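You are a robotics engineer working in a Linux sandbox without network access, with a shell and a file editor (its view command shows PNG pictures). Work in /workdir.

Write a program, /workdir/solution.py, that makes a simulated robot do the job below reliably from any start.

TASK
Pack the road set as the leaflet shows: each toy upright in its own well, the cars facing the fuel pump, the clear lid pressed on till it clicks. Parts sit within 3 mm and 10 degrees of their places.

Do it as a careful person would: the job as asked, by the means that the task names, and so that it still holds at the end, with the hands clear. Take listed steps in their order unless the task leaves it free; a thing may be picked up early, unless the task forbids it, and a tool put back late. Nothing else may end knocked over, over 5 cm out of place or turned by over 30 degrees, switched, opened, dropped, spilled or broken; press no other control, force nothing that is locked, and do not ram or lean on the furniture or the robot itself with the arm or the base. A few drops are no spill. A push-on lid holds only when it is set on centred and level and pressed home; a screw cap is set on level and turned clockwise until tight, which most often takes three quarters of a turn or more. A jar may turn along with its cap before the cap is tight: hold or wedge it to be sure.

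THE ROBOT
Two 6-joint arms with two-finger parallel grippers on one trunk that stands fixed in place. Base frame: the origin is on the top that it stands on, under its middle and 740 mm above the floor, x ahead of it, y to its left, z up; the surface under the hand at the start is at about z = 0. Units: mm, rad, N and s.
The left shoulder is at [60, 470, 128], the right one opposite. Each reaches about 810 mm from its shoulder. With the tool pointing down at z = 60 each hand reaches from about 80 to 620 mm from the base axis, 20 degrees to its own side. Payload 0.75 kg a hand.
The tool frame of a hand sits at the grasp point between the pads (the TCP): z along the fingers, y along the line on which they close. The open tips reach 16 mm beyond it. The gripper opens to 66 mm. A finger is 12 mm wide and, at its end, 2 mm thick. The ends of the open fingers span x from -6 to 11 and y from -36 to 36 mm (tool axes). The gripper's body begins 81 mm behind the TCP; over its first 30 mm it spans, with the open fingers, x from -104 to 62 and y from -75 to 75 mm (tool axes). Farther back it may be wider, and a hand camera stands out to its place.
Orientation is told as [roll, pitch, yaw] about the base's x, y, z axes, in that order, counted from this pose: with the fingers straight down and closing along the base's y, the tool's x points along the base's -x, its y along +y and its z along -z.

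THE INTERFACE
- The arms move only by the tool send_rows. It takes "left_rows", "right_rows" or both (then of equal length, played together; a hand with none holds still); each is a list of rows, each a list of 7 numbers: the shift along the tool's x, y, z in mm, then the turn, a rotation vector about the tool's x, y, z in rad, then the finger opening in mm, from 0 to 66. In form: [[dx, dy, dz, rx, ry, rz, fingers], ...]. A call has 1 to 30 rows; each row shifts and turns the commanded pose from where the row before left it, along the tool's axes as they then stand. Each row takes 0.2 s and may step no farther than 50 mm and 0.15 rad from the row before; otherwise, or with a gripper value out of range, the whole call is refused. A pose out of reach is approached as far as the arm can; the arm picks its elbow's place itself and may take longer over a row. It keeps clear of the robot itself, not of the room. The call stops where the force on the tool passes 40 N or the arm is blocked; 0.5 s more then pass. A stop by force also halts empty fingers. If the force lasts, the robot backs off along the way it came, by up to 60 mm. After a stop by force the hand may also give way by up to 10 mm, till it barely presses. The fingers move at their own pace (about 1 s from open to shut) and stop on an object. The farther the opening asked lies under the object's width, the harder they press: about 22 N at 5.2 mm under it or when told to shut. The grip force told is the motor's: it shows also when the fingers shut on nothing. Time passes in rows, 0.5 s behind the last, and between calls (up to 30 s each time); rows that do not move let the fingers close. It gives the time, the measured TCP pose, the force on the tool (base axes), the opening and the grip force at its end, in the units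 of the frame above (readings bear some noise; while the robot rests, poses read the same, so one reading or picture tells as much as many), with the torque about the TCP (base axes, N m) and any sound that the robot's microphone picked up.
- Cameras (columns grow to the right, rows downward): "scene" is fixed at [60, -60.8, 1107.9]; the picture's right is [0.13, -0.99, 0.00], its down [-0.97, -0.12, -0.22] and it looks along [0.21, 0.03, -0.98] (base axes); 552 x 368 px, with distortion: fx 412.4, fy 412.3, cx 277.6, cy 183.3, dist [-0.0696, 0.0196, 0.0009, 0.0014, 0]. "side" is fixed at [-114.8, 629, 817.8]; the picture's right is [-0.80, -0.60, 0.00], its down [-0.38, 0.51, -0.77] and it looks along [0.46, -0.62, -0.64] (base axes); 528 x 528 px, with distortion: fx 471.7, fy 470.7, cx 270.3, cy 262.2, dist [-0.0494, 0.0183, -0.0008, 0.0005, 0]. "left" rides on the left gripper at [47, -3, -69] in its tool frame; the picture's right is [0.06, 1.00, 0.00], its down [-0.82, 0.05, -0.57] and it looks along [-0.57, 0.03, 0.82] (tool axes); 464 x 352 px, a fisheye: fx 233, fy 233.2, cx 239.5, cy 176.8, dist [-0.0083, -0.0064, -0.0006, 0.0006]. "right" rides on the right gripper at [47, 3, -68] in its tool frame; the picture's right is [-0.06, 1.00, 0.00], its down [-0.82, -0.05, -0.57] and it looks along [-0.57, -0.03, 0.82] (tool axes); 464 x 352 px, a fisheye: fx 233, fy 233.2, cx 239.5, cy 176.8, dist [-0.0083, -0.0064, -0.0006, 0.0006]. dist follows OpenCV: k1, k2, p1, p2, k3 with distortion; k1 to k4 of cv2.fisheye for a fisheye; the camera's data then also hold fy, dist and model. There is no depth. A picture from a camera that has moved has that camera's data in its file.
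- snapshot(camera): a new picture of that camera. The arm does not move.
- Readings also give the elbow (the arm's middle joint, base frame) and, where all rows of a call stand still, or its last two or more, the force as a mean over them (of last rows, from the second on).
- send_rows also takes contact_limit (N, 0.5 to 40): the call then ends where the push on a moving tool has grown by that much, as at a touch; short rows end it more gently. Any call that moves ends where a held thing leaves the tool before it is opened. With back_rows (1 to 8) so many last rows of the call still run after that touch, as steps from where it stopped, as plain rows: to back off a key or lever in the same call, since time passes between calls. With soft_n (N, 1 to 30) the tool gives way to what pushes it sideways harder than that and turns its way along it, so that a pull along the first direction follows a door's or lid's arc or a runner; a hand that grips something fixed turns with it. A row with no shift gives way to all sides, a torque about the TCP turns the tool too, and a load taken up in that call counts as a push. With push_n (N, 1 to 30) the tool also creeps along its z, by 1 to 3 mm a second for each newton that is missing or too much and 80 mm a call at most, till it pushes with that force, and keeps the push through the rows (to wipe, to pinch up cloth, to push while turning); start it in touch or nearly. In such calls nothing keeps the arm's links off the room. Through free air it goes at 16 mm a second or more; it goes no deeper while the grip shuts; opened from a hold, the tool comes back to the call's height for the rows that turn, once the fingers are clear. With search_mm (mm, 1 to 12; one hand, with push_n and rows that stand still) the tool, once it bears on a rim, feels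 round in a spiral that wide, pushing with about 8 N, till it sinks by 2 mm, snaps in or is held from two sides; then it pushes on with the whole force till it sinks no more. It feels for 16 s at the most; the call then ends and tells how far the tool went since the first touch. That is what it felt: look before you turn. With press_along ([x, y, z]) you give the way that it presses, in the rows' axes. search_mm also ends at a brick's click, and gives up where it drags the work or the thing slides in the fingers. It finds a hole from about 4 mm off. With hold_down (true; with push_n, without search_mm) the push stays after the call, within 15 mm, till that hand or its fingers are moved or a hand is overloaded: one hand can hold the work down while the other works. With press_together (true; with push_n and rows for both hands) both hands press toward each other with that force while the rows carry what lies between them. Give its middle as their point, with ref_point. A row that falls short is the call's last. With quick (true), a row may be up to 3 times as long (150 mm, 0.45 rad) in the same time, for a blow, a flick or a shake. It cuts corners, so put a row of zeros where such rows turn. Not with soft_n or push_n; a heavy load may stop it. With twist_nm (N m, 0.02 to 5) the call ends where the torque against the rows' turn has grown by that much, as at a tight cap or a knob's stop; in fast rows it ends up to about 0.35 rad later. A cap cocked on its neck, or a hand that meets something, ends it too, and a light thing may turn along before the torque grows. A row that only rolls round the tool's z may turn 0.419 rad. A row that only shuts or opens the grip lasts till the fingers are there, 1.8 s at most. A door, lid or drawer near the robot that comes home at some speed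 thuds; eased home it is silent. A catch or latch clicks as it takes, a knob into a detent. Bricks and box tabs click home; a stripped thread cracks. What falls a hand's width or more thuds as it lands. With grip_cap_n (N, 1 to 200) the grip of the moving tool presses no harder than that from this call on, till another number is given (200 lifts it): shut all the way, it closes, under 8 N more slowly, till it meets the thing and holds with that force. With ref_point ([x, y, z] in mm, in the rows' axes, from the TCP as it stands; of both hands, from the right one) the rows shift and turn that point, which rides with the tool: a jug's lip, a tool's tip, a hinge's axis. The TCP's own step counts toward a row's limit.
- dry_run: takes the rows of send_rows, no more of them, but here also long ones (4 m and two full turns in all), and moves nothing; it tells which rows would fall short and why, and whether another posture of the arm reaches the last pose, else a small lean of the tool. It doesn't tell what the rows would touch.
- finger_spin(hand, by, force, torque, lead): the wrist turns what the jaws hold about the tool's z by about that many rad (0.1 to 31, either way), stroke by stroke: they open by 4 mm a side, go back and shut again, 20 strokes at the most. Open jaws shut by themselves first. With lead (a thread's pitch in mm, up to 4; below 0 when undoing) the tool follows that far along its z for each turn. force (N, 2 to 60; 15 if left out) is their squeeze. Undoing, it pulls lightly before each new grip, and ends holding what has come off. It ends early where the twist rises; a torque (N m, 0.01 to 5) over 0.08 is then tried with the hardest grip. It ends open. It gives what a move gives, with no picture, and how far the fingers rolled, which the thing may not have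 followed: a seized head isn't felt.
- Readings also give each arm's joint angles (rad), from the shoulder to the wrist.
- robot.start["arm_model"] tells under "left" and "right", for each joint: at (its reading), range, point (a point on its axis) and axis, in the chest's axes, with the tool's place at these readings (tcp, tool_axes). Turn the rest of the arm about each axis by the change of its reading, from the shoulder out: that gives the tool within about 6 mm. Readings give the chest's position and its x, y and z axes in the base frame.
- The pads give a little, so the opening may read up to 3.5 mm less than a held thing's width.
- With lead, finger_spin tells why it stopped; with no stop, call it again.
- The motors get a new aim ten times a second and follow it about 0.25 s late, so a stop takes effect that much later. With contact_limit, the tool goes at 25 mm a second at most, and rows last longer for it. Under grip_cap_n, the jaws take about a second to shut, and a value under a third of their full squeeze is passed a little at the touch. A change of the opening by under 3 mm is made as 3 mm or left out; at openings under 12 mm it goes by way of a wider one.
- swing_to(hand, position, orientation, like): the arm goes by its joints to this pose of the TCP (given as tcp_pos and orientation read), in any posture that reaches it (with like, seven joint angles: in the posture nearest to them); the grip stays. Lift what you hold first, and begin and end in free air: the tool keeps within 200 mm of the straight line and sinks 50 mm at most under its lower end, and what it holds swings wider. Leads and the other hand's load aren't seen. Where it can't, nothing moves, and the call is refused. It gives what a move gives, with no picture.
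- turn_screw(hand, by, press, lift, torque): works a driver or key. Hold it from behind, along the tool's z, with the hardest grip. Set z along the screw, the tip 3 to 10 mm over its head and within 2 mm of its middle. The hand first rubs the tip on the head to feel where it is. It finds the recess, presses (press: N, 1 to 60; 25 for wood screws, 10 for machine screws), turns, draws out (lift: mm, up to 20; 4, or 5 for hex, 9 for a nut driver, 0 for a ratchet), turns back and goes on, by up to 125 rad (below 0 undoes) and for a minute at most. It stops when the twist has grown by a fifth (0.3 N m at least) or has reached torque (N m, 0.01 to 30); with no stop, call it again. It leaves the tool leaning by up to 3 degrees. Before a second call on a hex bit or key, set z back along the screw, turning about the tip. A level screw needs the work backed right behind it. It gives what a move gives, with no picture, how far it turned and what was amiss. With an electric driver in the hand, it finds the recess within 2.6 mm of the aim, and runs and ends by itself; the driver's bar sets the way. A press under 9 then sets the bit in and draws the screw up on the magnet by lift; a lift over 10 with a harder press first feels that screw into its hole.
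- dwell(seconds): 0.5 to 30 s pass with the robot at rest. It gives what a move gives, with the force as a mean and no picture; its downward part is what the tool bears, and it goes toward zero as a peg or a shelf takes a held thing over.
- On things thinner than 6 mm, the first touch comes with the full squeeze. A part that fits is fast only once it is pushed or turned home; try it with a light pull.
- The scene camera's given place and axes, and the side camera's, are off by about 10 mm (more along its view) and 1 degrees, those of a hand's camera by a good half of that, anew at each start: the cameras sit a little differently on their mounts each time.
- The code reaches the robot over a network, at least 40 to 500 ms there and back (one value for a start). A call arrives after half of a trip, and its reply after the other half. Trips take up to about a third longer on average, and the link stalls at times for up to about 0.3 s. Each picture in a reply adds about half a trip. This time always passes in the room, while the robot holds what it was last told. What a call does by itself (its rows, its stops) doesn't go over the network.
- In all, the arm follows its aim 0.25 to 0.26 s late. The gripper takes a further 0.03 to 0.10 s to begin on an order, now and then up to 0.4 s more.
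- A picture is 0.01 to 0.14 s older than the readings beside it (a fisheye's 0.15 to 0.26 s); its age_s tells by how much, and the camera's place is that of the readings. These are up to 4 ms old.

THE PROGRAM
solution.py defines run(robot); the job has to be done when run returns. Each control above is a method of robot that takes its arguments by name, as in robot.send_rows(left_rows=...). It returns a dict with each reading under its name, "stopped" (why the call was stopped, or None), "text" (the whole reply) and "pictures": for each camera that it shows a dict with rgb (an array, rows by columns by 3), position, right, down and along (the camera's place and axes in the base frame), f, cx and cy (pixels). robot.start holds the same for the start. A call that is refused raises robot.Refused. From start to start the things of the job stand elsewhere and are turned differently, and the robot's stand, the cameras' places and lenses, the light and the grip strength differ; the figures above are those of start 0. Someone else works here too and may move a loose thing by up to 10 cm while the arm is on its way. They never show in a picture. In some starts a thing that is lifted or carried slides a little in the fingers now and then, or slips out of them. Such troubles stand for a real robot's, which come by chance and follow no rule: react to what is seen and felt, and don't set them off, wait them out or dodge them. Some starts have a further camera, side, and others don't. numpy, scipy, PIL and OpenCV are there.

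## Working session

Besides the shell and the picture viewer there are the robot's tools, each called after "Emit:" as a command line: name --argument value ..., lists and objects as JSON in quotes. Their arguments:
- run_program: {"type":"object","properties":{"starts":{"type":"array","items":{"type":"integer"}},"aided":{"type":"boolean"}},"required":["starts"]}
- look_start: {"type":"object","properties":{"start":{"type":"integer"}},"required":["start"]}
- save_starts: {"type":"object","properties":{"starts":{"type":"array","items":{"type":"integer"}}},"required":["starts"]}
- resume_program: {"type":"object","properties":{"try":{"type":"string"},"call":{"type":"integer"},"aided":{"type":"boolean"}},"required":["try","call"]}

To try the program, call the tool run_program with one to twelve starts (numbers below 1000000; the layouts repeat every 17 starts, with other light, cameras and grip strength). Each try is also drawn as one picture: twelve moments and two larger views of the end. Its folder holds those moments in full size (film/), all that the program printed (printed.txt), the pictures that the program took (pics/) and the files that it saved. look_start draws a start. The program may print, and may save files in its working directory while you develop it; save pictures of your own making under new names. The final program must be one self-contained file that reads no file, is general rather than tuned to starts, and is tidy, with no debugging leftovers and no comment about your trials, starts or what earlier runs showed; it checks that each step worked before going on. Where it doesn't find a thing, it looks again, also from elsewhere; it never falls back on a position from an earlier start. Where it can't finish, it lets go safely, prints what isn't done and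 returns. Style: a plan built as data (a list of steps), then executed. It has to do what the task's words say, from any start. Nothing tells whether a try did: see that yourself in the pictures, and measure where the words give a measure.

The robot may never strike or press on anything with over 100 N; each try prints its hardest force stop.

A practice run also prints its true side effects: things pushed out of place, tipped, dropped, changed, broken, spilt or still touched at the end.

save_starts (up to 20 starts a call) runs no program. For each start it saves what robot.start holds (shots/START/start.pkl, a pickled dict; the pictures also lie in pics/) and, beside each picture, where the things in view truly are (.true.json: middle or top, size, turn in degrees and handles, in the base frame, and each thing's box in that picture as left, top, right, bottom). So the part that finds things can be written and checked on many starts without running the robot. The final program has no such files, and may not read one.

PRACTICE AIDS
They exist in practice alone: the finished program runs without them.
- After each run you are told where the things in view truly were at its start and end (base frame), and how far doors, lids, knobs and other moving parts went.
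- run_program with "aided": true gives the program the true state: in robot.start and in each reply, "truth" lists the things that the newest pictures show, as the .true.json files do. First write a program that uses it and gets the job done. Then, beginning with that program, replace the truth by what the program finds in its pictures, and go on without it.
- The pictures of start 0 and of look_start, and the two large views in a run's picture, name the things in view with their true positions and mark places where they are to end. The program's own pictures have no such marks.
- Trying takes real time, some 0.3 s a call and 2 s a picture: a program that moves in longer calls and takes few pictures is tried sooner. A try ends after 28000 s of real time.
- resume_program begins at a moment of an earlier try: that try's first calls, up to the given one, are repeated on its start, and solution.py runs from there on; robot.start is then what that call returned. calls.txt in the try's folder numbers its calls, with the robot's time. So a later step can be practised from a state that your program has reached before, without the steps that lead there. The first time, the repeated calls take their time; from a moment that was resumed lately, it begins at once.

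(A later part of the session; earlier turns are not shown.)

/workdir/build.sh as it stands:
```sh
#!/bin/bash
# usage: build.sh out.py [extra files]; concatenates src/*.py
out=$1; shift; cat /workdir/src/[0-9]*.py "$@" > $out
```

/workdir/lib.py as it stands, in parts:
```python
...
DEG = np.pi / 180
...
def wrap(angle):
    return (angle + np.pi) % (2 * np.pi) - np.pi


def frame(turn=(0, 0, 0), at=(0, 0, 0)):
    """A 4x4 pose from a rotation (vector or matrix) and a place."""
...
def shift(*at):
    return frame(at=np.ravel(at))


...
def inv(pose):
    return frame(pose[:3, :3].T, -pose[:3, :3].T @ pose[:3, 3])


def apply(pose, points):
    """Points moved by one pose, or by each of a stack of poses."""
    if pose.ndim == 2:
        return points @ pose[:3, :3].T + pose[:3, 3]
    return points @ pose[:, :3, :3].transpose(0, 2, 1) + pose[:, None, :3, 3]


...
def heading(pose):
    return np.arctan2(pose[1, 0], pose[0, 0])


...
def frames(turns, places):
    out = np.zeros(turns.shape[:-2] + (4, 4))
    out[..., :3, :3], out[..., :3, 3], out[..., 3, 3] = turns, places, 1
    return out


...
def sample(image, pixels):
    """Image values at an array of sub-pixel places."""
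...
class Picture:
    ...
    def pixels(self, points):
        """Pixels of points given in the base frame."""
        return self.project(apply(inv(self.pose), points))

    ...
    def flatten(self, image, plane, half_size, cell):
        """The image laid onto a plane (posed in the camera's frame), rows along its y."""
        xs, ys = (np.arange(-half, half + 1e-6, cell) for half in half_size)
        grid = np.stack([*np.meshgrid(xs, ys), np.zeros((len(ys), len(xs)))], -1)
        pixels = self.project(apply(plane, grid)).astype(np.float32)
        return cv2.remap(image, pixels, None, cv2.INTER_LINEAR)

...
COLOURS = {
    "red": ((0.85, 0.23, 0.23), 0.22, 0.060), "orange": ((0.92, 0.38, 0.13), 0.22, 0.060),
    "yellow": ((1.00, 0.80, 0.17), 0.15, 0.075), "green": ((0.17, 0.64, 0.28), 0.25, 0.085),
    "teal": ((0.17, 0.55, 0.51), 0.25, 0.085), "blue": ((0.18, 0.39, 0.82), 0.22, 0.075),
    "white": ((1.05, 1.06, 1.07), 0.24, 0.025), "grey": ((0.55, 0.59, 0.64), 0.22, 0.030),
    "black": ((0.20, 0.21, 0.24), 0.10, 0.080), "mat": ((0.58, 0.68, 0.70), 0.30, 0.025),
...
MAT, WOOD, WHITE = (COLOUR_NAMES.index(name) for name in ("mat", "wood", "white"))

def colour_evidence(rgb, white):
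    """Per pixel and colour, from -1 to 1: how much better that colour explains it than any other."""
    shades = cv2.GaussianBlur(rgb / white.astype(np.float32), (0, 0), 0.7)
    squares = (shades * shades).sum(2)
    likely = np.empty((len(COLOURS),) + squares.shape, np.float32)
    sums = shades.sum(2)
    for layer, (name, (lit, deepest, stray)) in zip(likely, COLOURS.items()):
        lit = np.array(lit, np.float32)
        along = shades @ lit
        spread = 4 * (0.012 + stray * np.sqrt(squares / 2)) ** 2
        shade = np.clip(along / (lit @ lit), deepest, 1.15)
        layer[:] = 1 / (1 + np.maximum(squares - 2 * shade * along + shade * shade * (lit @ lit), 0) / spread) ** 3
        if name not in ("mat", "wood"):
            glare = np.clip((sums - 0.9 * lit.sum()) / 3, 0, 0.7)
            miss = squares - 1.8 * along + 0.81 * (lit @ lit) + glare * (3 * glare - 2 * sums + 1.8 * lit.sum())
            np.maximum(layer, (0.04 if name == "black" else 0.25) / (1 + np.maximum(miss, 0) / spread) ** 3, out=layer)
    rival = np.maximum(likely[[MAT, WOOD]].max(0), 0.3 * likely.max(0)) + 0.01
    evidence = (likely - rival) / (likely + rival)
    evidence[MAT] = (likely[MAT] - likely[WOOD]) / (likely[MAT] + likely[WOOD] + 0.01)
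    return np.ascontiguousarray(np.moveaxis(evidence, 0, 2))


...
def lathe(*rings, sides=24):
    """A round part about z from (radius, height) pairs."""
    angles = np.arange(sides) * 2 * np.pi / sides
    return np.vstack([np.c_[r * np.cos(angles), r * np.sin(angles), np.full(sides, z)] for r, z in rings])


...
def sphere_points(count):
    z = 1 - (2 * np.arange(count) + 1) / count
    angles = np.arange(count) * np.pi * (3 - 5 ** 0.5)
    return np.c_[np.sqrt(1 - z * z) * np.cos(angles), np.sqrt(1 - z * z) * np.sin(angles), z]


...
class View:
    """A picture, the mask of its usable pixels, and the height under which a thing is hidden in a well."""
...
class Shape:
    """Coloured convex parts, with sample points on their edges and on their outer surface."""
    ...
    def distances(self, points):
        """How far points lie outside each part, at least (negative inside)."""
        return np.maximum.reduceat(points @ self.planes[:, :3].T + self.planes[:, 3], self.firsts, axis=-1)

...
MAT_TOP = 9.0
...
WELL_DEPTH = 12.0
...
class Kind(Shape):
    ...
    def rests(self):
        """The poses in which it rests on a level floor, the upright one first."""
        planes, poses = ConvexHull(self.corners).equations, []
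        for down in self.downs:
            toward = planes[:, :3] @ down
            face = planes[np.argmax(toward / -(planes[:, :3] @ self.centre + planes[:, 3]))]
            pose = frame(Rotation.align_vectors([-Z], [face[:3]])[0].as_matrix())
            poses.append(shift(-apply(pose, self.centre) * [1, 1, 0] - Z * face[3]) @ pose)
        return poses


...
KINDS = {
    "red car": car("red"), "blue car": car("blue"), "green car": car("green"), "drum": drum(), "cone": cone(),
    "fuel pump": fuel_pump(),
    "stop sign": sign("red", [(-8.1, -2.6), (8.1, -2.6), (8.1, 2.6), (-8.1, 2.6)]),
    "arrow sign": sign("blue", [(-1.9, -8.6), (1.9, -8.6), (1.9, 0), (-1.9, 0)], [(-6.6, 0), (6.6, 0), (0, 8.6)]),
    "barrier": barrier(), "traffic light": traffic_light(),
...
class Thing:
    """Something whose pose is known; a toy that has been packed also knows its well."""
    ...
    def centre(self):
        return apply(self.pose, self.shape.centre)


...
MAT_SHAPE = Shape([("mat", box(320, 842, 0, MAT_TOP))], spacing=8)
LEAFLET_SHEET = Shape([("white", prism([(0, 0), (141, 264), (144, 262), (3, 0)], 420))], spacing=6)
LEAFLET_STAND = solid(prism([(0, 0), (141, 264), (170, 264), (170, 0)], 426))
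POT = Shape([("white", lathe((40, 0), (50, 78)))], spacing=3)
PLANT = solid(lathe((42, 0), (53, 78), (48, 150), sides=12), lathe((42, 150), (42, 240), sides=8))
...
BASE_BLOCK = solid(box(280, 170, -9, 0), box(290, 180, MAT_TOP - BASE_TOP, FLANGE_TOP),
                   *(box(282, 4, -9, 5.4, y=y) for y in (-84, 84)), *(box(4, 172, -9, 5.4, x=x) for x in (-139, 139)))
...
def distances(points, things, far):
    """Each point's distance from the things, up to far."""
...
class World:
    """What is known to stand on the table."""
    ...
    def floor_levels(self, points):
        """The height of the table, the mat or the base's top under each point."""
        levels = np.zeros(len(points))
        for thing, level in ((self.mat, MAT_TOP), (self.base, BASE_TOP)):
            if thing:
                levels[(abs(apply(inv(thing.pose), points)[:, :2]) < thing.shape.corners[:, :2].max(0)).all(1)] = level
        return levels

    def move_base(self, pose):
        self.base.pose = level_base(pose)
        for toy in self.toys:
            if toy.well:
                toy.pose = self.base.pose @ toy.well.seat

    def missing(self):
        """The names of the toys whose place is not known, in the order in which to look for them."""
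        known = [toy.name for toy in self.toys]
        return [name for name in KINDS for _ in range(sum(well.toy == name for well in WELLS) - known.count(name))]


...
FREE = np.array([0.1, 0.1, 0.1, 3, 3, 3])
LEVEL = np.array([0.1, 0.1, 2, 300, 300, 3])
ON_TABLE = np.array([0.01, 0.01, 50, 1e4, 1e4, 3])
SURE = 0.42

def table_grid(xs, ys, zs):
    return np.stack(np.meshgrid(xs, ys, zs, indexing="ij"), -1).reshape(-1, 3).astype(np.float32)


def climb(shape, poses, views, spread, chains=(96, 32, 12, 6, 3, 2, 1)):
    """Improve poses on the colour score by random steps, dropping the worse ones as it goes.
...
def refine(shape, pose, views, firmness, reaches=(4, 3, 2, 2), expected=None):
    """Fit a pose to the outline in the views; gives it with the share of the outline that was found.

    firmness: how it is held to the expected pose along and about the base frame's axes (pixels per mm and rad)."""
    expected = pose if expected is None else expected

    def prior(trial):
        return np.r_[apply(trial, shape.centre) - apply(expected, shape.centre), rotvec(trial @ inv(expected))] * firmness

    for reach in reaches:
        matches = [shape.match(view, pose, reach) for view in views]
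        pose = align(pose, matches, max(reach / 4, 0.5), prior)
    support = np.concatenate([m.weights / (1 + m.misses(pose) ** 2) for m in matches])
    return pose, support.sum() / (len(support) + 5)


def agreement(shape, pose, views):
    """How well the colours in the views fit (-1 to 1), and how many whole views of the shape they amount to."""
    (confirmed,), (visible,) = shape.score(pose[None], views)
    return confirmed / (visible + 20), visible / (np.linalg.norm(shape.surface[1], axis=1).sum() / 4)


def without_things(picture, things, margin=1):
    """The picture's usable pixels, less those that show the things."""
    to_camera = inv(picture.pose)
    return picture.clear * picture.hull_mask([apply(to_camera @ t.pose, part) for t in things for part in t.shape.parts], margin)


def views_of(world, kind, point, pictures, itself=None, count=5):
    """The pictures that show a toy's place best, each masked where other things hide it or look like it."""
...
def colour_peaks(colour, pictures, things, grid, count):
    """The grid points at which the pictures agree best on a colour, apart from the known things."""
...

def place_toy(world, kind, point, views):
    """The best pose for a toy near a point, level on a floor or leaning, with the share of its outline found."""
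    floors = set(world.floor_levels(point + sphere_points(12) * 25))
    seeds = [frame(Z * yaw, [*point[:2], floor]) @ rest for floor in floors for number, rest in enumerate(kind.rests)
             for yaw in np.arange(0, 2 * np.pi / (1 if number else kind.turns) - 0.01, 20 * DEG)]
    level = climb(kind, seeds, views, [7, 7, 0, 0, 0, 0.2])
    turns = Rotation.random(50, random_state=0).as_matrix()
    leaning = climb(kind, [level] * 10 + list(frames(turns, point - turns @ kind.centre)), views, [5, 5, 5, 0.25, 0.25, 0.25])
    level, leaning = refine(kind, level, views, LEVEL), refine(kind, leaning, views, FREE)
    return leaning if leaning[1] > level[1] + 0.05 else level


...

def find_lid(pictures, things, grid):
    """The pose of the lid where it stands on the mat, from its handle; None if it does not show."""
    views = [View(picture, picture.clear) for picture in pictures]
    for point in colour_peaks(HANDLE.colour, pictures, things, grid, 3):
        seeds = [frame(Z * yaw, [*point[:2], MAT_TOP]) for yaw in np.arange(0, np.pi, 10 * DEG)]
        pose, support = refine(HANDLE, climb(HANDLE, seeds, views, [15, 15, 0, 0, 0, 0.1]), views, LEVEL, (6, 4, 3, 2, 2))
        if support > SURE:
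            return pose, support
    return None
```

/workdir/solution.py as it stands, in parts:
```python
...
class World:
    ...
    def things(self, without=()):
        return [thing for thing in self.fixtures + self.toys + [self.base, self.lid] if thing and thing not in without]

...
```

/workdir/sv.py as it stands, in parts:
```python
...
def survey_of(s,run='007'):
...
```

View /workdir/v/a.png

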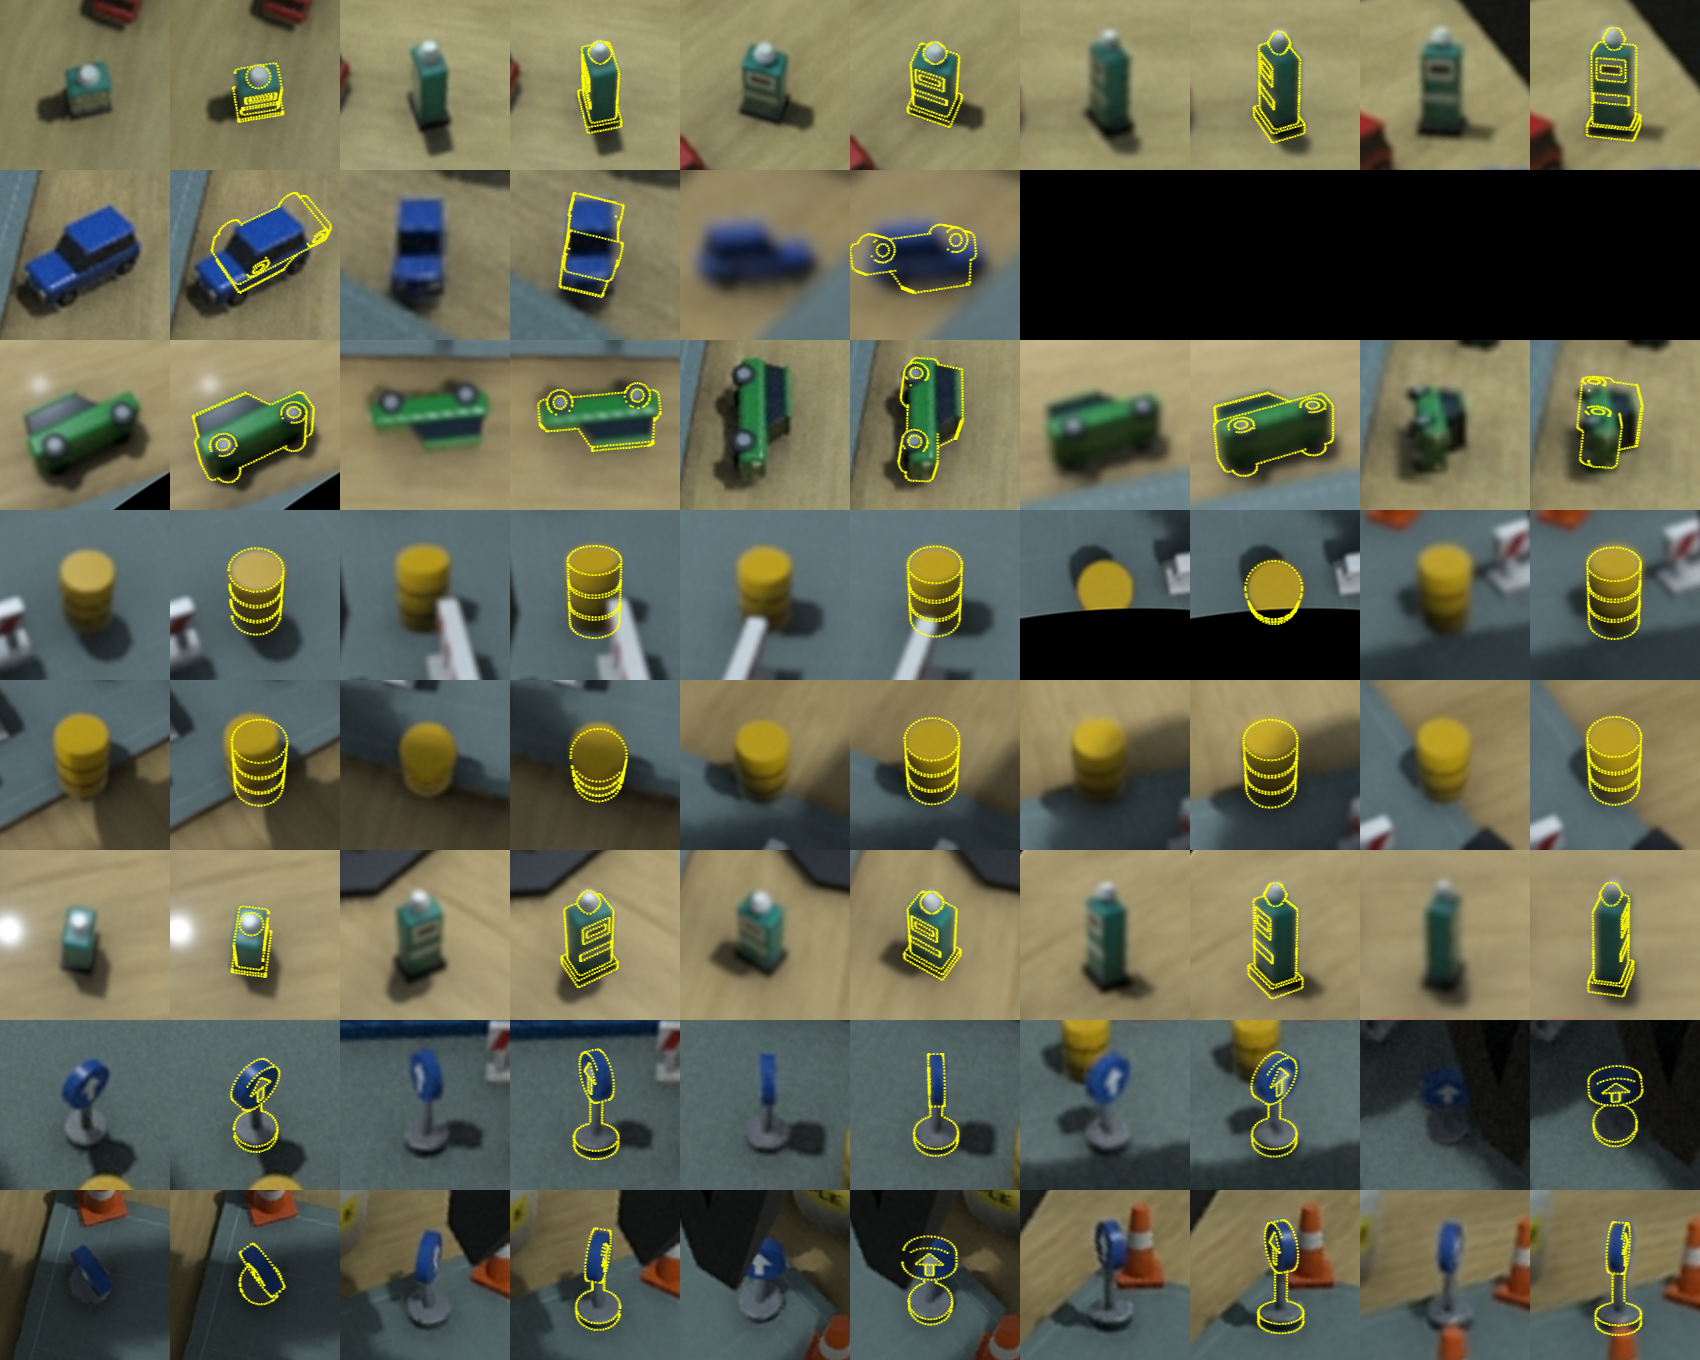

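```bash
cd /workdir && python3 - <<'E'
s=open('/workdir/src/22_colours.py').read()
a=s.index('def colour_evidence')
s=s[:a].rstrip()+'''
WOOD_GLOW = np.array([1.0, 0.88, 0.7])


def colour_evidence(rgb, white):
    """Per pixel and colour, from -1 to 1: how much better that colour explains it than any other."""
    shades = cv2.GaussianBlur(rgb / white.astype(np.float32), (0, 0), 0.7)
    squares, sums = (shades * shades).sum(2), shades.sum(2)

    def shaded(lit, deepest, brightest):
        lit = lit.astype(np.float32)
        along = shades @ lit
        shade = np.clip(along / (lit @ lit), deepest, brightest)
        return squares - 2 * shade * along + shade * shade * (lit @ lit)

    def glaring(lit):
        lit = 0.9 * lit.astype(np.float32)
        glare = np.clip((sums - lit.sum()) / 3, 0, 0.7)
        return squares - 2 * shades @ lit + lit @ lit + glare * (3 * glare - 2 * sums + 2 * lit.sum())

    likely = np.zeros((len(COLOURS),) + squares.shape, np.float32)
    for layer, (name, (lit, deepest, stray)) in zip(likely, COLOURS.items()):
        lit = np.array(lit)
        looks = [(1, shaded(lit, deepest, 1.15))]
        if name not in ("mat", "wood"):
            looks += [(0.04 if name == "black" else 0.25, glaring(lit)), (0.6, shaded(lit * WOOD_GLOW, deepest, 0.6))]
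        spread = 4 * (0.012 + stray * np.sqrt(squares / 2)) ** 2
        for odds, miss in looks:
            np.maximum(layer, odds / (1 + np.maximum(miss, 0) / spread) ** 3, out=layer)
    rival = np.maximum(likely[[MAT, WOOD]].max(0), 0.3 * likely.max(0)) + 0.01
    evidence = (likely - rival) / (likely + rival)
    evidence[MAT] = (likely[MAT] - likely[WOOD]) / (likely[MAT] + likely[WOOD] + 0.01)
    return np.ascontiguousarray(np.moveaxis(evidence, 0, 2))


'''
open('/workdir/src/22_colours.py','w').write(s)
s=open('/workdir/src/55_search.py').read()
a=s.index('def place_toy')
s=s[:a]+'''def judge(kind, pose, views, firmness, **options):
    """Refine a toy's pose; gives it with a merit that is over SURE where the toy is really there."""
    pose, support = refine(kind, pose, views, firmness, **options)
    return pose, support + 0.35 * agreement(kind, pose, views)[0]


def place_toy(world, kind, point, views):
    """The best pose for a toy near a point, level on a floor or leaning, and its merit."""
    floors = set(world.floor_levels(point + sphere_points(12) * 25))
    found = []
    for number, rest in enumerate(kind.rests):
        yaws = np.arange(0, 2 * np.pi / (1 if number else kind.turns) - 0.01, 20 * DEG)
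        seeds = [frame(Z * yaw, [*point[:2], floor]) @ rest for floor in floors for yaw in yaws]
        found.append(judge(kind, climb(kind, seeds, views, [8, 8, 0, 0, 0, 0.2], (40, 12, 5, 2, 1, 1)), views, LEVEL))
    level = max(found, key=lambda fit: fit[1])
    turns = Rotation.random(50, random_state=0).as_matrix()
    seeds = [level[0]] * 10 + list(frames(turns, point - turns @ kind.centre))
    leaning = judge(kind, climb(kind, seeds, views, [5, 5, 5, 0.25, 0.25, 0.25]), views, FREE)
    return leaning if leaning[1] > level[1] + 0.06 else level


def find_toys(world, pictures, grid, ignored=()):
    """Add to the world those of the missing toys that the pictures show, apart from the ignored things."""
    for name in world.missing():
        kind, best, best_merit = KINDS[name], None, SURE
        for point in colour_peaks(kind.colour, pictures, [*world.fixtures, *world.toys, *ignored], grid, 5):
            views = views_of(world, kind, point, pictures)
            if views and best_merit < SURE + 0.12:
                pose, merit = place_toy(world, kind, point, views)
                toy = Thing(name, kind, pose)
                apart = all(np.linalg.norm(toy.centre - other.centre) > 15 for other in world.toys)
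                if merit > best_merit and apart and agreement(kind, pose, views)[1] > 1.2:
                    best, best_merit = toy, merit
        if best:
            best.merit = best_merit
            world.toys.append(best)


def find_scenery(world, pictures):
    """Find the mat, the leaflet and the plant by where they hide the table's wood; gives those not found."""
    cell, middle, half = 4, np.array([400, 0, 0]), np.array([360, 640])
    layers = np.array([p.flatten(np.dstack([p.evidence[..., WOOD] > -0.5, p.clear]).astype(np.float32) * p.clear[..., None],
                                 inv(p.pose) @ shift(middle), half, cell) for p in pictures]).sum(0)
    hidden = (1 - 2 * np.minimum(layers[..., 0] / np.maximum(0.3 * layers[..., 1], 0.5), 1)) * np.minimum(layers[..., 1], 1)
    places = middle + table_grid(*(np.arange(-h, h + 1, cell) for h in half), [0]).reshape(hidden.shape[::-1] + (3,)).transpose(1, 0, 2)
    for thing in world.fixtures:
        hidden[distances(places + 4 * Z, [thing], 20) < 10] = 0
    lost = []
    for name, looks, bulk in (("mat", MAT_SHAPE, MAT_SHAPE), ("leaflet", LEAFLET_SHEET, LEAFLET_STAND), ("plant", POT, PLANT)):
        span = np.ceil(abs(bulk.corners[:, :2]).max(0) / cell).astype(int) + 5
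        around = table_grid(*(np.arange(-n, n + 1) * cell for n in span), [MAT_TOP / 2])
        depth = np.hypot(*(around[:, :2] * 0).T) + distances(around * [1, 1, 0] + Z * 4.5, [Thing(name, bulk, np.eye(4))], 20)
        pattern = np.where(depth < 0, 1.0, -1.0 * (depth < 16))
        pattern[cv2.erode((depth < 0).astype(np.uint8).reshape(2 * span + 1), np.ones((9, 9))).ravel() > 0] = 0
        match = cv2.filter2D(hidden, -1, pattern.reshape(2 * span + 1).T, borderType=cv2.BORDER_CONSTANT)
        if name != "mat":
            match[places[..., 0] < world.mat.pose[0, 3] + 160] = -np.inf
        views = [View(picture, without_things(picture, world.fixtures + [world.base])) for picture in pictures]
        pose, support = refine(looks, shift(places.reshape(-1, 3)[match.argmax()]), views, ON_TABLE, (8, 6, 4, 3, 2))
        print(name, places.reshape(-1, 3)[match.argmax()], pose[:2, 3].round(0), round(heading(pose) / DEG, 1), round(support, 2), end="; ")
        thing = Thing(name, bulk, pose)
        hidden[distances(places + 4 * Z, [thing], 20) < 8] = 0
        if name == "mat":
            world.mat = thing
        else:
            world.fixtures.append(thing)
    return lost


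'''+s[s.index('def find_lid'):]
s=s.replace("SURE = 0.42","SURE = 0.38")
open('/workdir/src/55_search.py','w').write(s)
E
./build.sh lib.py
cat > c9.py <<'E'
from sv import *
import sys,time
for s in map(int,sys.argv[1:]):
    arms,B,S,C,T,st=survey_of(s);T=T[1];t0=time.time()
    W=World(arms.values());W.base=Thing('base',BASE_BLOCK,B)
    P=S;print(s,end=' ')
    find_scenery(W,P)
    t1=time.time()
    find_toys(W,P,table_grid(range(0,570,4),range(-530,260,4),range(12,56,8)),[W.base])
    out=[];off=B[:3,3]-T[0]['centre'];off[2]=0
    for toy in W.toys:
        tt=min([t for t in T if t['name']==toy.name],key=lambda t:np.linalg.norm(t['centre']-toy.centre));e=toy.centre-tt['centre']-off
        tilt=np.arccos(toy.pose[2,2])/DEG;dy=wrap((heading(toy.pose)-tt['yaw']*DEG)*toy.shape.turns)/toy.shape.turns/DEG
        if np.linalg.norm(e)>5 or abs(tilt-tt['tilt'])>3 or (abs(dy)>3 and tilt<5 and toy.name!='drum'): out.append(f"{toy.name} {e.round(0)} t{tilt:.0f}/{tt['tilt']} dy{dy:.0f}")
    print('\n   missing',W.missing(),out,f'{t1-t0:.0f}s {time.time()-t1:.0f}s',np.array([t.merit for t in W.toys]))
    pickle.dump(([(t.name,t.pose) for t in W.toys],[(t.name,t.pose) for t in W.fixtures],W.mat.pose),open(f'world{s}.pkl','wb'))
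E
export OMP_NUM_THREADS=1 OPENBLAS_NUM_THREADS=1; (python3 c9.py 18 20 21 23 > /tmp/o1 2>&1 &  python3 c9.py 25 26 31 32 > /tmp/o2 2>&1; wait; cat /tmp/o1 /tmp/o2)
```

```text
18 mat [340.  -4.   0.] [336.  -9.] 0.5 0.6; leaflet [532. -24.   0.] [528. -27.] 0.6 0.49; plant [556. 156.   0.] [573. 160.] 12.1 0.24; 
   missing [] ['red car [ 5. -3.  1.] t21/20 dy1'] 1s 12s [0.6  0.62 0.68 0.64 0.55 0.58 0.65 0.63 0.6  0.63 0.63 0.67 0.76 0.84 0.52]
20 mat [332.  -8.   0.] [331. -10.] 0.0 0.6; leaflet [524.   0.   0.] [524.  -2.] -0.6 0.5; plant [648. 604.   0.] [661. 608.] -0.8 0.19; 
   missing [] [] 1s 13s [0.54 0.67 0.63 0.72 0.6  0.59 0.63 0.56 0.57 0.63 0.66 0.68 0.84 0.75 0.6 ]
21 mat [336.   0.   0.] [333.  -5.] 0.0 0.6; leaflet [528.  12.   0.] [525.   8.] 1.5 0.52; plant [548. 612.   0.] [551. 595.] -8.6 0.28; 
   missing [] [] 1s 12s [0.67 0.6  0.62 0.52 0.69 0.59 0.65 0.65 0.63 0.59 0.6  0.6  0.87 0.79 0.57]
23 mat [344.  -4.   0.] [343.  -9.] -0.5 0.57; leaflet [540.  -8.   0.] [533. -12.] -0.4 0.59; plant [688. 612.   0.] [679. 604.] -0.9 0.3; 
   missing [] [] 1s 19s [0.64 0.6  0.61 0.5  0.49 0.76 0.55 0.62 0.57 0.45 0.67 0.6  0.76 0.75 0.6 ]
25 mat [336.   0.   0.] [335.  -6.] 0.2 0.45; leaflet [532.  -8.   0.] [529. -12.] 1.0 0.46; plant [692. 616.   0.] [665. 630.] -4.9 0.35; 
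   missing [] ['blue car [-1. -5. -3.] t11/0 dy4', 'green car [ 3. -2.  1.] t97/90 dy-0', 'fuel pump [233. 404. -28.] t145/0 dy33'] 1s 32s [0.53 0.46 0.49 0.46 0.46 0.51 0.48 0.54 0.44 0.47 0.51 0.56 0.66 0.69 0.56]
26 mat [340. -60.   0.] [338. -61.] -0.1 0.62; leaflet [532. -64.   0.] [530. -61.] 0.3 0.52; plant [ 732. -400.    0.] [ 735. -394.] 9.2 0.19; 
   missing [] ['green car [ 1. -0.  1.] t97/90 dy0'] 1s 17s [0.59 0.61 0.49 0.55 0.63 0.68 0.69 0.65 0.66 0.63 0.69 0.68 0.74 0.84 0.64]
31 mat [344.  -8.   0.] [342. -10.] -0.4 0.61; leaflet [536. -12.   0.] [533. -13.] -0.3 0.6; plant [724. 600.   0.] [691. 616.] -0.0 0.31; 
   missing [] [] 1s 13s [0.68 0.66 0.64 0.6  0.65 0.78 0.73 0.74 0.63 0.7  0.72 0.67 0.88 0.81 0.65]
32 mat [344.   0.   0.] [340.  -6.] 0.1 0.63; leaflet [536. -36.   0.] [533. -42.] 1.2 0.61; plant [ 596. -564.    0.] [ 594. -566.] 0.3 0.06; 
   missing [] ['traffic light [ 1. -0.  0.] t0/0 dy-5'] 1s 12s [0.59 0.57 0.62 0.54 0.6  0.67 0.67 0.61 0.64 0.68 0.67 0.68 0.82 0.76 0.53]
```

```bash
cd /workdir && python3 - <<'E'
s=open('/workdir/src/55_search.py').read()
a=s.index('def find_scenery');b=s.index('def find_lid')
s=s[:a]+'''def footprint_match(pictures, world, bulk, grid):
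    """The grid point at which a thing's footprint best fits where no picture shows the table's wood."""
    cell = grid[0, 1, 1] - grid[0, 0, 1]
    wood, looks = np.moveaxis(sum(sample(np.dstack([(p.evidence[..., WOOD] > -0.5) * p.clear, p.clear]), p.pixels(grid))
                                  for p in pictures), 2, 0)
    hidden = (1 - 2 * np.minimum(wood / np.maximum(0.3 * looks, 0.5), 1)) * np.minimum(looks, 1)
    hidden[distances(grid + 4 * Z, world.fixtures + world.floors[1:], 20) < 8] = 0
    span = np.ceil(abs(bulk.corners[:, :2]).max(0) / cell).astype(int) + 5
    around = table_grid(*(np.arange(-n, n + 1) * cell for n in span), [4]).reshape(*(2 * span + 1), 3)
    inside = (bulk.distances(around).min(2) < 0).astype(np.uint8)
    border = cv2.morphologyEx(inside, cv2.MORPH_GRADIENT, np.ones((9, 9)))
    match = cv2.filter2D(hidden, -1, border * (2.0 * inside - 1), borderType=cv2.BORDER_CONSTANT)
    return grid.reshape(-1, 3)[match.argmax()]


def find_scenery(world, pictures):
    """Find the mat, the leaflet and the plant; tells whether all of them showed."""
    def fit(looks, place):
        views = [View(picture, without_things(picture, world.fixtures + [world.base])) for picture in pictures]
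        pose = climb(looks, [shift(place)] * 6, views, [20, 20, 0, 0, 0, 0]) if looks is POT else shift(place)
        pose, support = refine(looks, pose, views, ON_TABLE, (8, 6, 4, 3, 2))
        print(place, pose[:2, 3].round(0), round(heading(pose) / DEG, 1), round(support, 2), end="; ")
        supports.append(support)
        return pose

    supports = []
    grid = table_grid(range(40, 760, 4), range(-640, 640, 4), [0]).reshape(180, 320, 3)
    world.mat = Thing("mat", MAT_SHAPE, fit(MAT_SHAPE, footprint_match(pictures, world, MAT_SHAPE, grid)))
    behind = grid[grid[:, 0, 0] > world.mat.pose[0, 3] + 140]
    leaflet = fit(LEAFLET_SHEET, footprint_match(pictures, world, LEAFLET_STAND, behind))
    world.fixtures.append(Thing("leaflet", LEAFLET_STAND, leaflet))
    for leaves in colour_peaks(GREEN, pictures, world.fixtures, behind.reshape(-1, 3) + np.float32([0, 0, 110]), 1):
        world.fixtures.append(Thing("plant", PLANT, fit(POT, leaves * [1, 1, 0])))
    return len(supports) == 3 and min(supports) > 0.25


'''+s[b:]
s=s.replace("""                apart = all(np.linalg.norm(toy.centre - other.centre) > 15 for other in world.toys)
                if merit > best_merit and apart and agreement(kind, pose, views)[1] > 1.2:""","""                if merit > best_merit and world.has_room_for(toy) and agreement(kind, pose, views)[1] > 1.2:""")
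s=s.replace("(len(support) + 5)","(len(support) + 12)")
open('/workdir/src/55_search.py','w').write(s)
s=open('/workdir/src/50_world.py').read()
s=s.replace('''    def move_base(self''','''    def has_room_for(self, toy):
        """Whether a toy could really be where it seems to be."""
        floor = self.floor_levels(toy.centre[None])[0]
        lowest = apply(toy.pose, toy.shape.corners)[:, 2].min()
        apart = all(np.linalg.norm(toy.centre - other.centre) > 15 for other in self.toys)
        return apart and -WELL_DEPTH - 5 < lowest - floor < 25 and lowest > -5

    def move_base(self''')
s=s.replace('''POT = Shape([("white", lathe((40, 0), (50, 78)))], spacing=3)''','''POT = Shape([("white", lathe((40, 0), (50, 78))), ("green", lathe((26, 78), (28, 120), (10, 135), sides=6))], spacing=3)''')
open('/workdir/src/50_world.py','w').write(s)
s=open('/workdir/src/35_toys.py').read()
s=s.replace('''        planes, poses = ConvexHull(self.corners).equations, []
        for down in self.downs:
            toward = planes[:, :3] @ down
            face = planes[np.argmax(toward / -(planes[:, :3] @ self.centre + planes[:, 3]))]
            pose = frame(Rotation.align_vectors([-Z], [face[:3]])[0].as_matrix())
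            poses.append(shift(-apply(pose, self.centre) * [1, 1, 0] - Z * face[3]) @ pose)
        return poses
''','''        poses = [frame(Rotation.align_vectors([-Z], [down])[0].as_matrix()) for down in self.downs]
        return [shift(-apply(pose, self.centre)[:2].tolist()[0], -apply(pose, self.centre)[1], -apply(pose, self.corners)[:, 2].min()) @ pose for pose in poses]
''')
open('/tmp/35.py','w').write(s)
E
python3 - <<'E'
import sys;sys.path.insert(0,'/workdir')
from lib import *
for n,k in KINDS.items(): print(n,[(r[:3,:3].T@-Z).round(3).tolist() for r in k.rests])
E
```

```text
red car [[0.0, 0.0, -1.0], [0.0, 0.993, 0.117], [0.0, -0.993, 0.117], [0.0, 0.0, 1.0]]
blue car [[0.0, 0.0, -1.0], [0.0, 0.993, 0.117], [0.0, -0.993, 0.117], [0.0, 0.0, 1.0]]
green car [[0.0, 0.0, -1.0], [0.0, 0.993, 0.117], [0.0, -0.993, 0.117], [0.0, 0.0, 1.0]]
drum [[0.0, 0.0, -1.0], [0.991, -0.131, 0.0]]
cone [[0.0, 0.0, -1.0], [0.977, 0.0, 0.213]]
fuel pump [[0.0, 0.0, -1.0], [0.999, 0.0, 0.052], [0.0, 0.999, 0.054]]
stop sign [[0.0, 0.0, -1.0], [0.021, 0.986, 0.162]]
arrow sign [[0.0, 0.0, -1.0], [0.021, 0.986, 0.162]]
barrier [[0.0, 0.0, -1.0], [0.0, 0.988, 0.153]]
traffic light [[0.0, 0.0, -1.0], [0.998, 0.0, 0.057]]
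```

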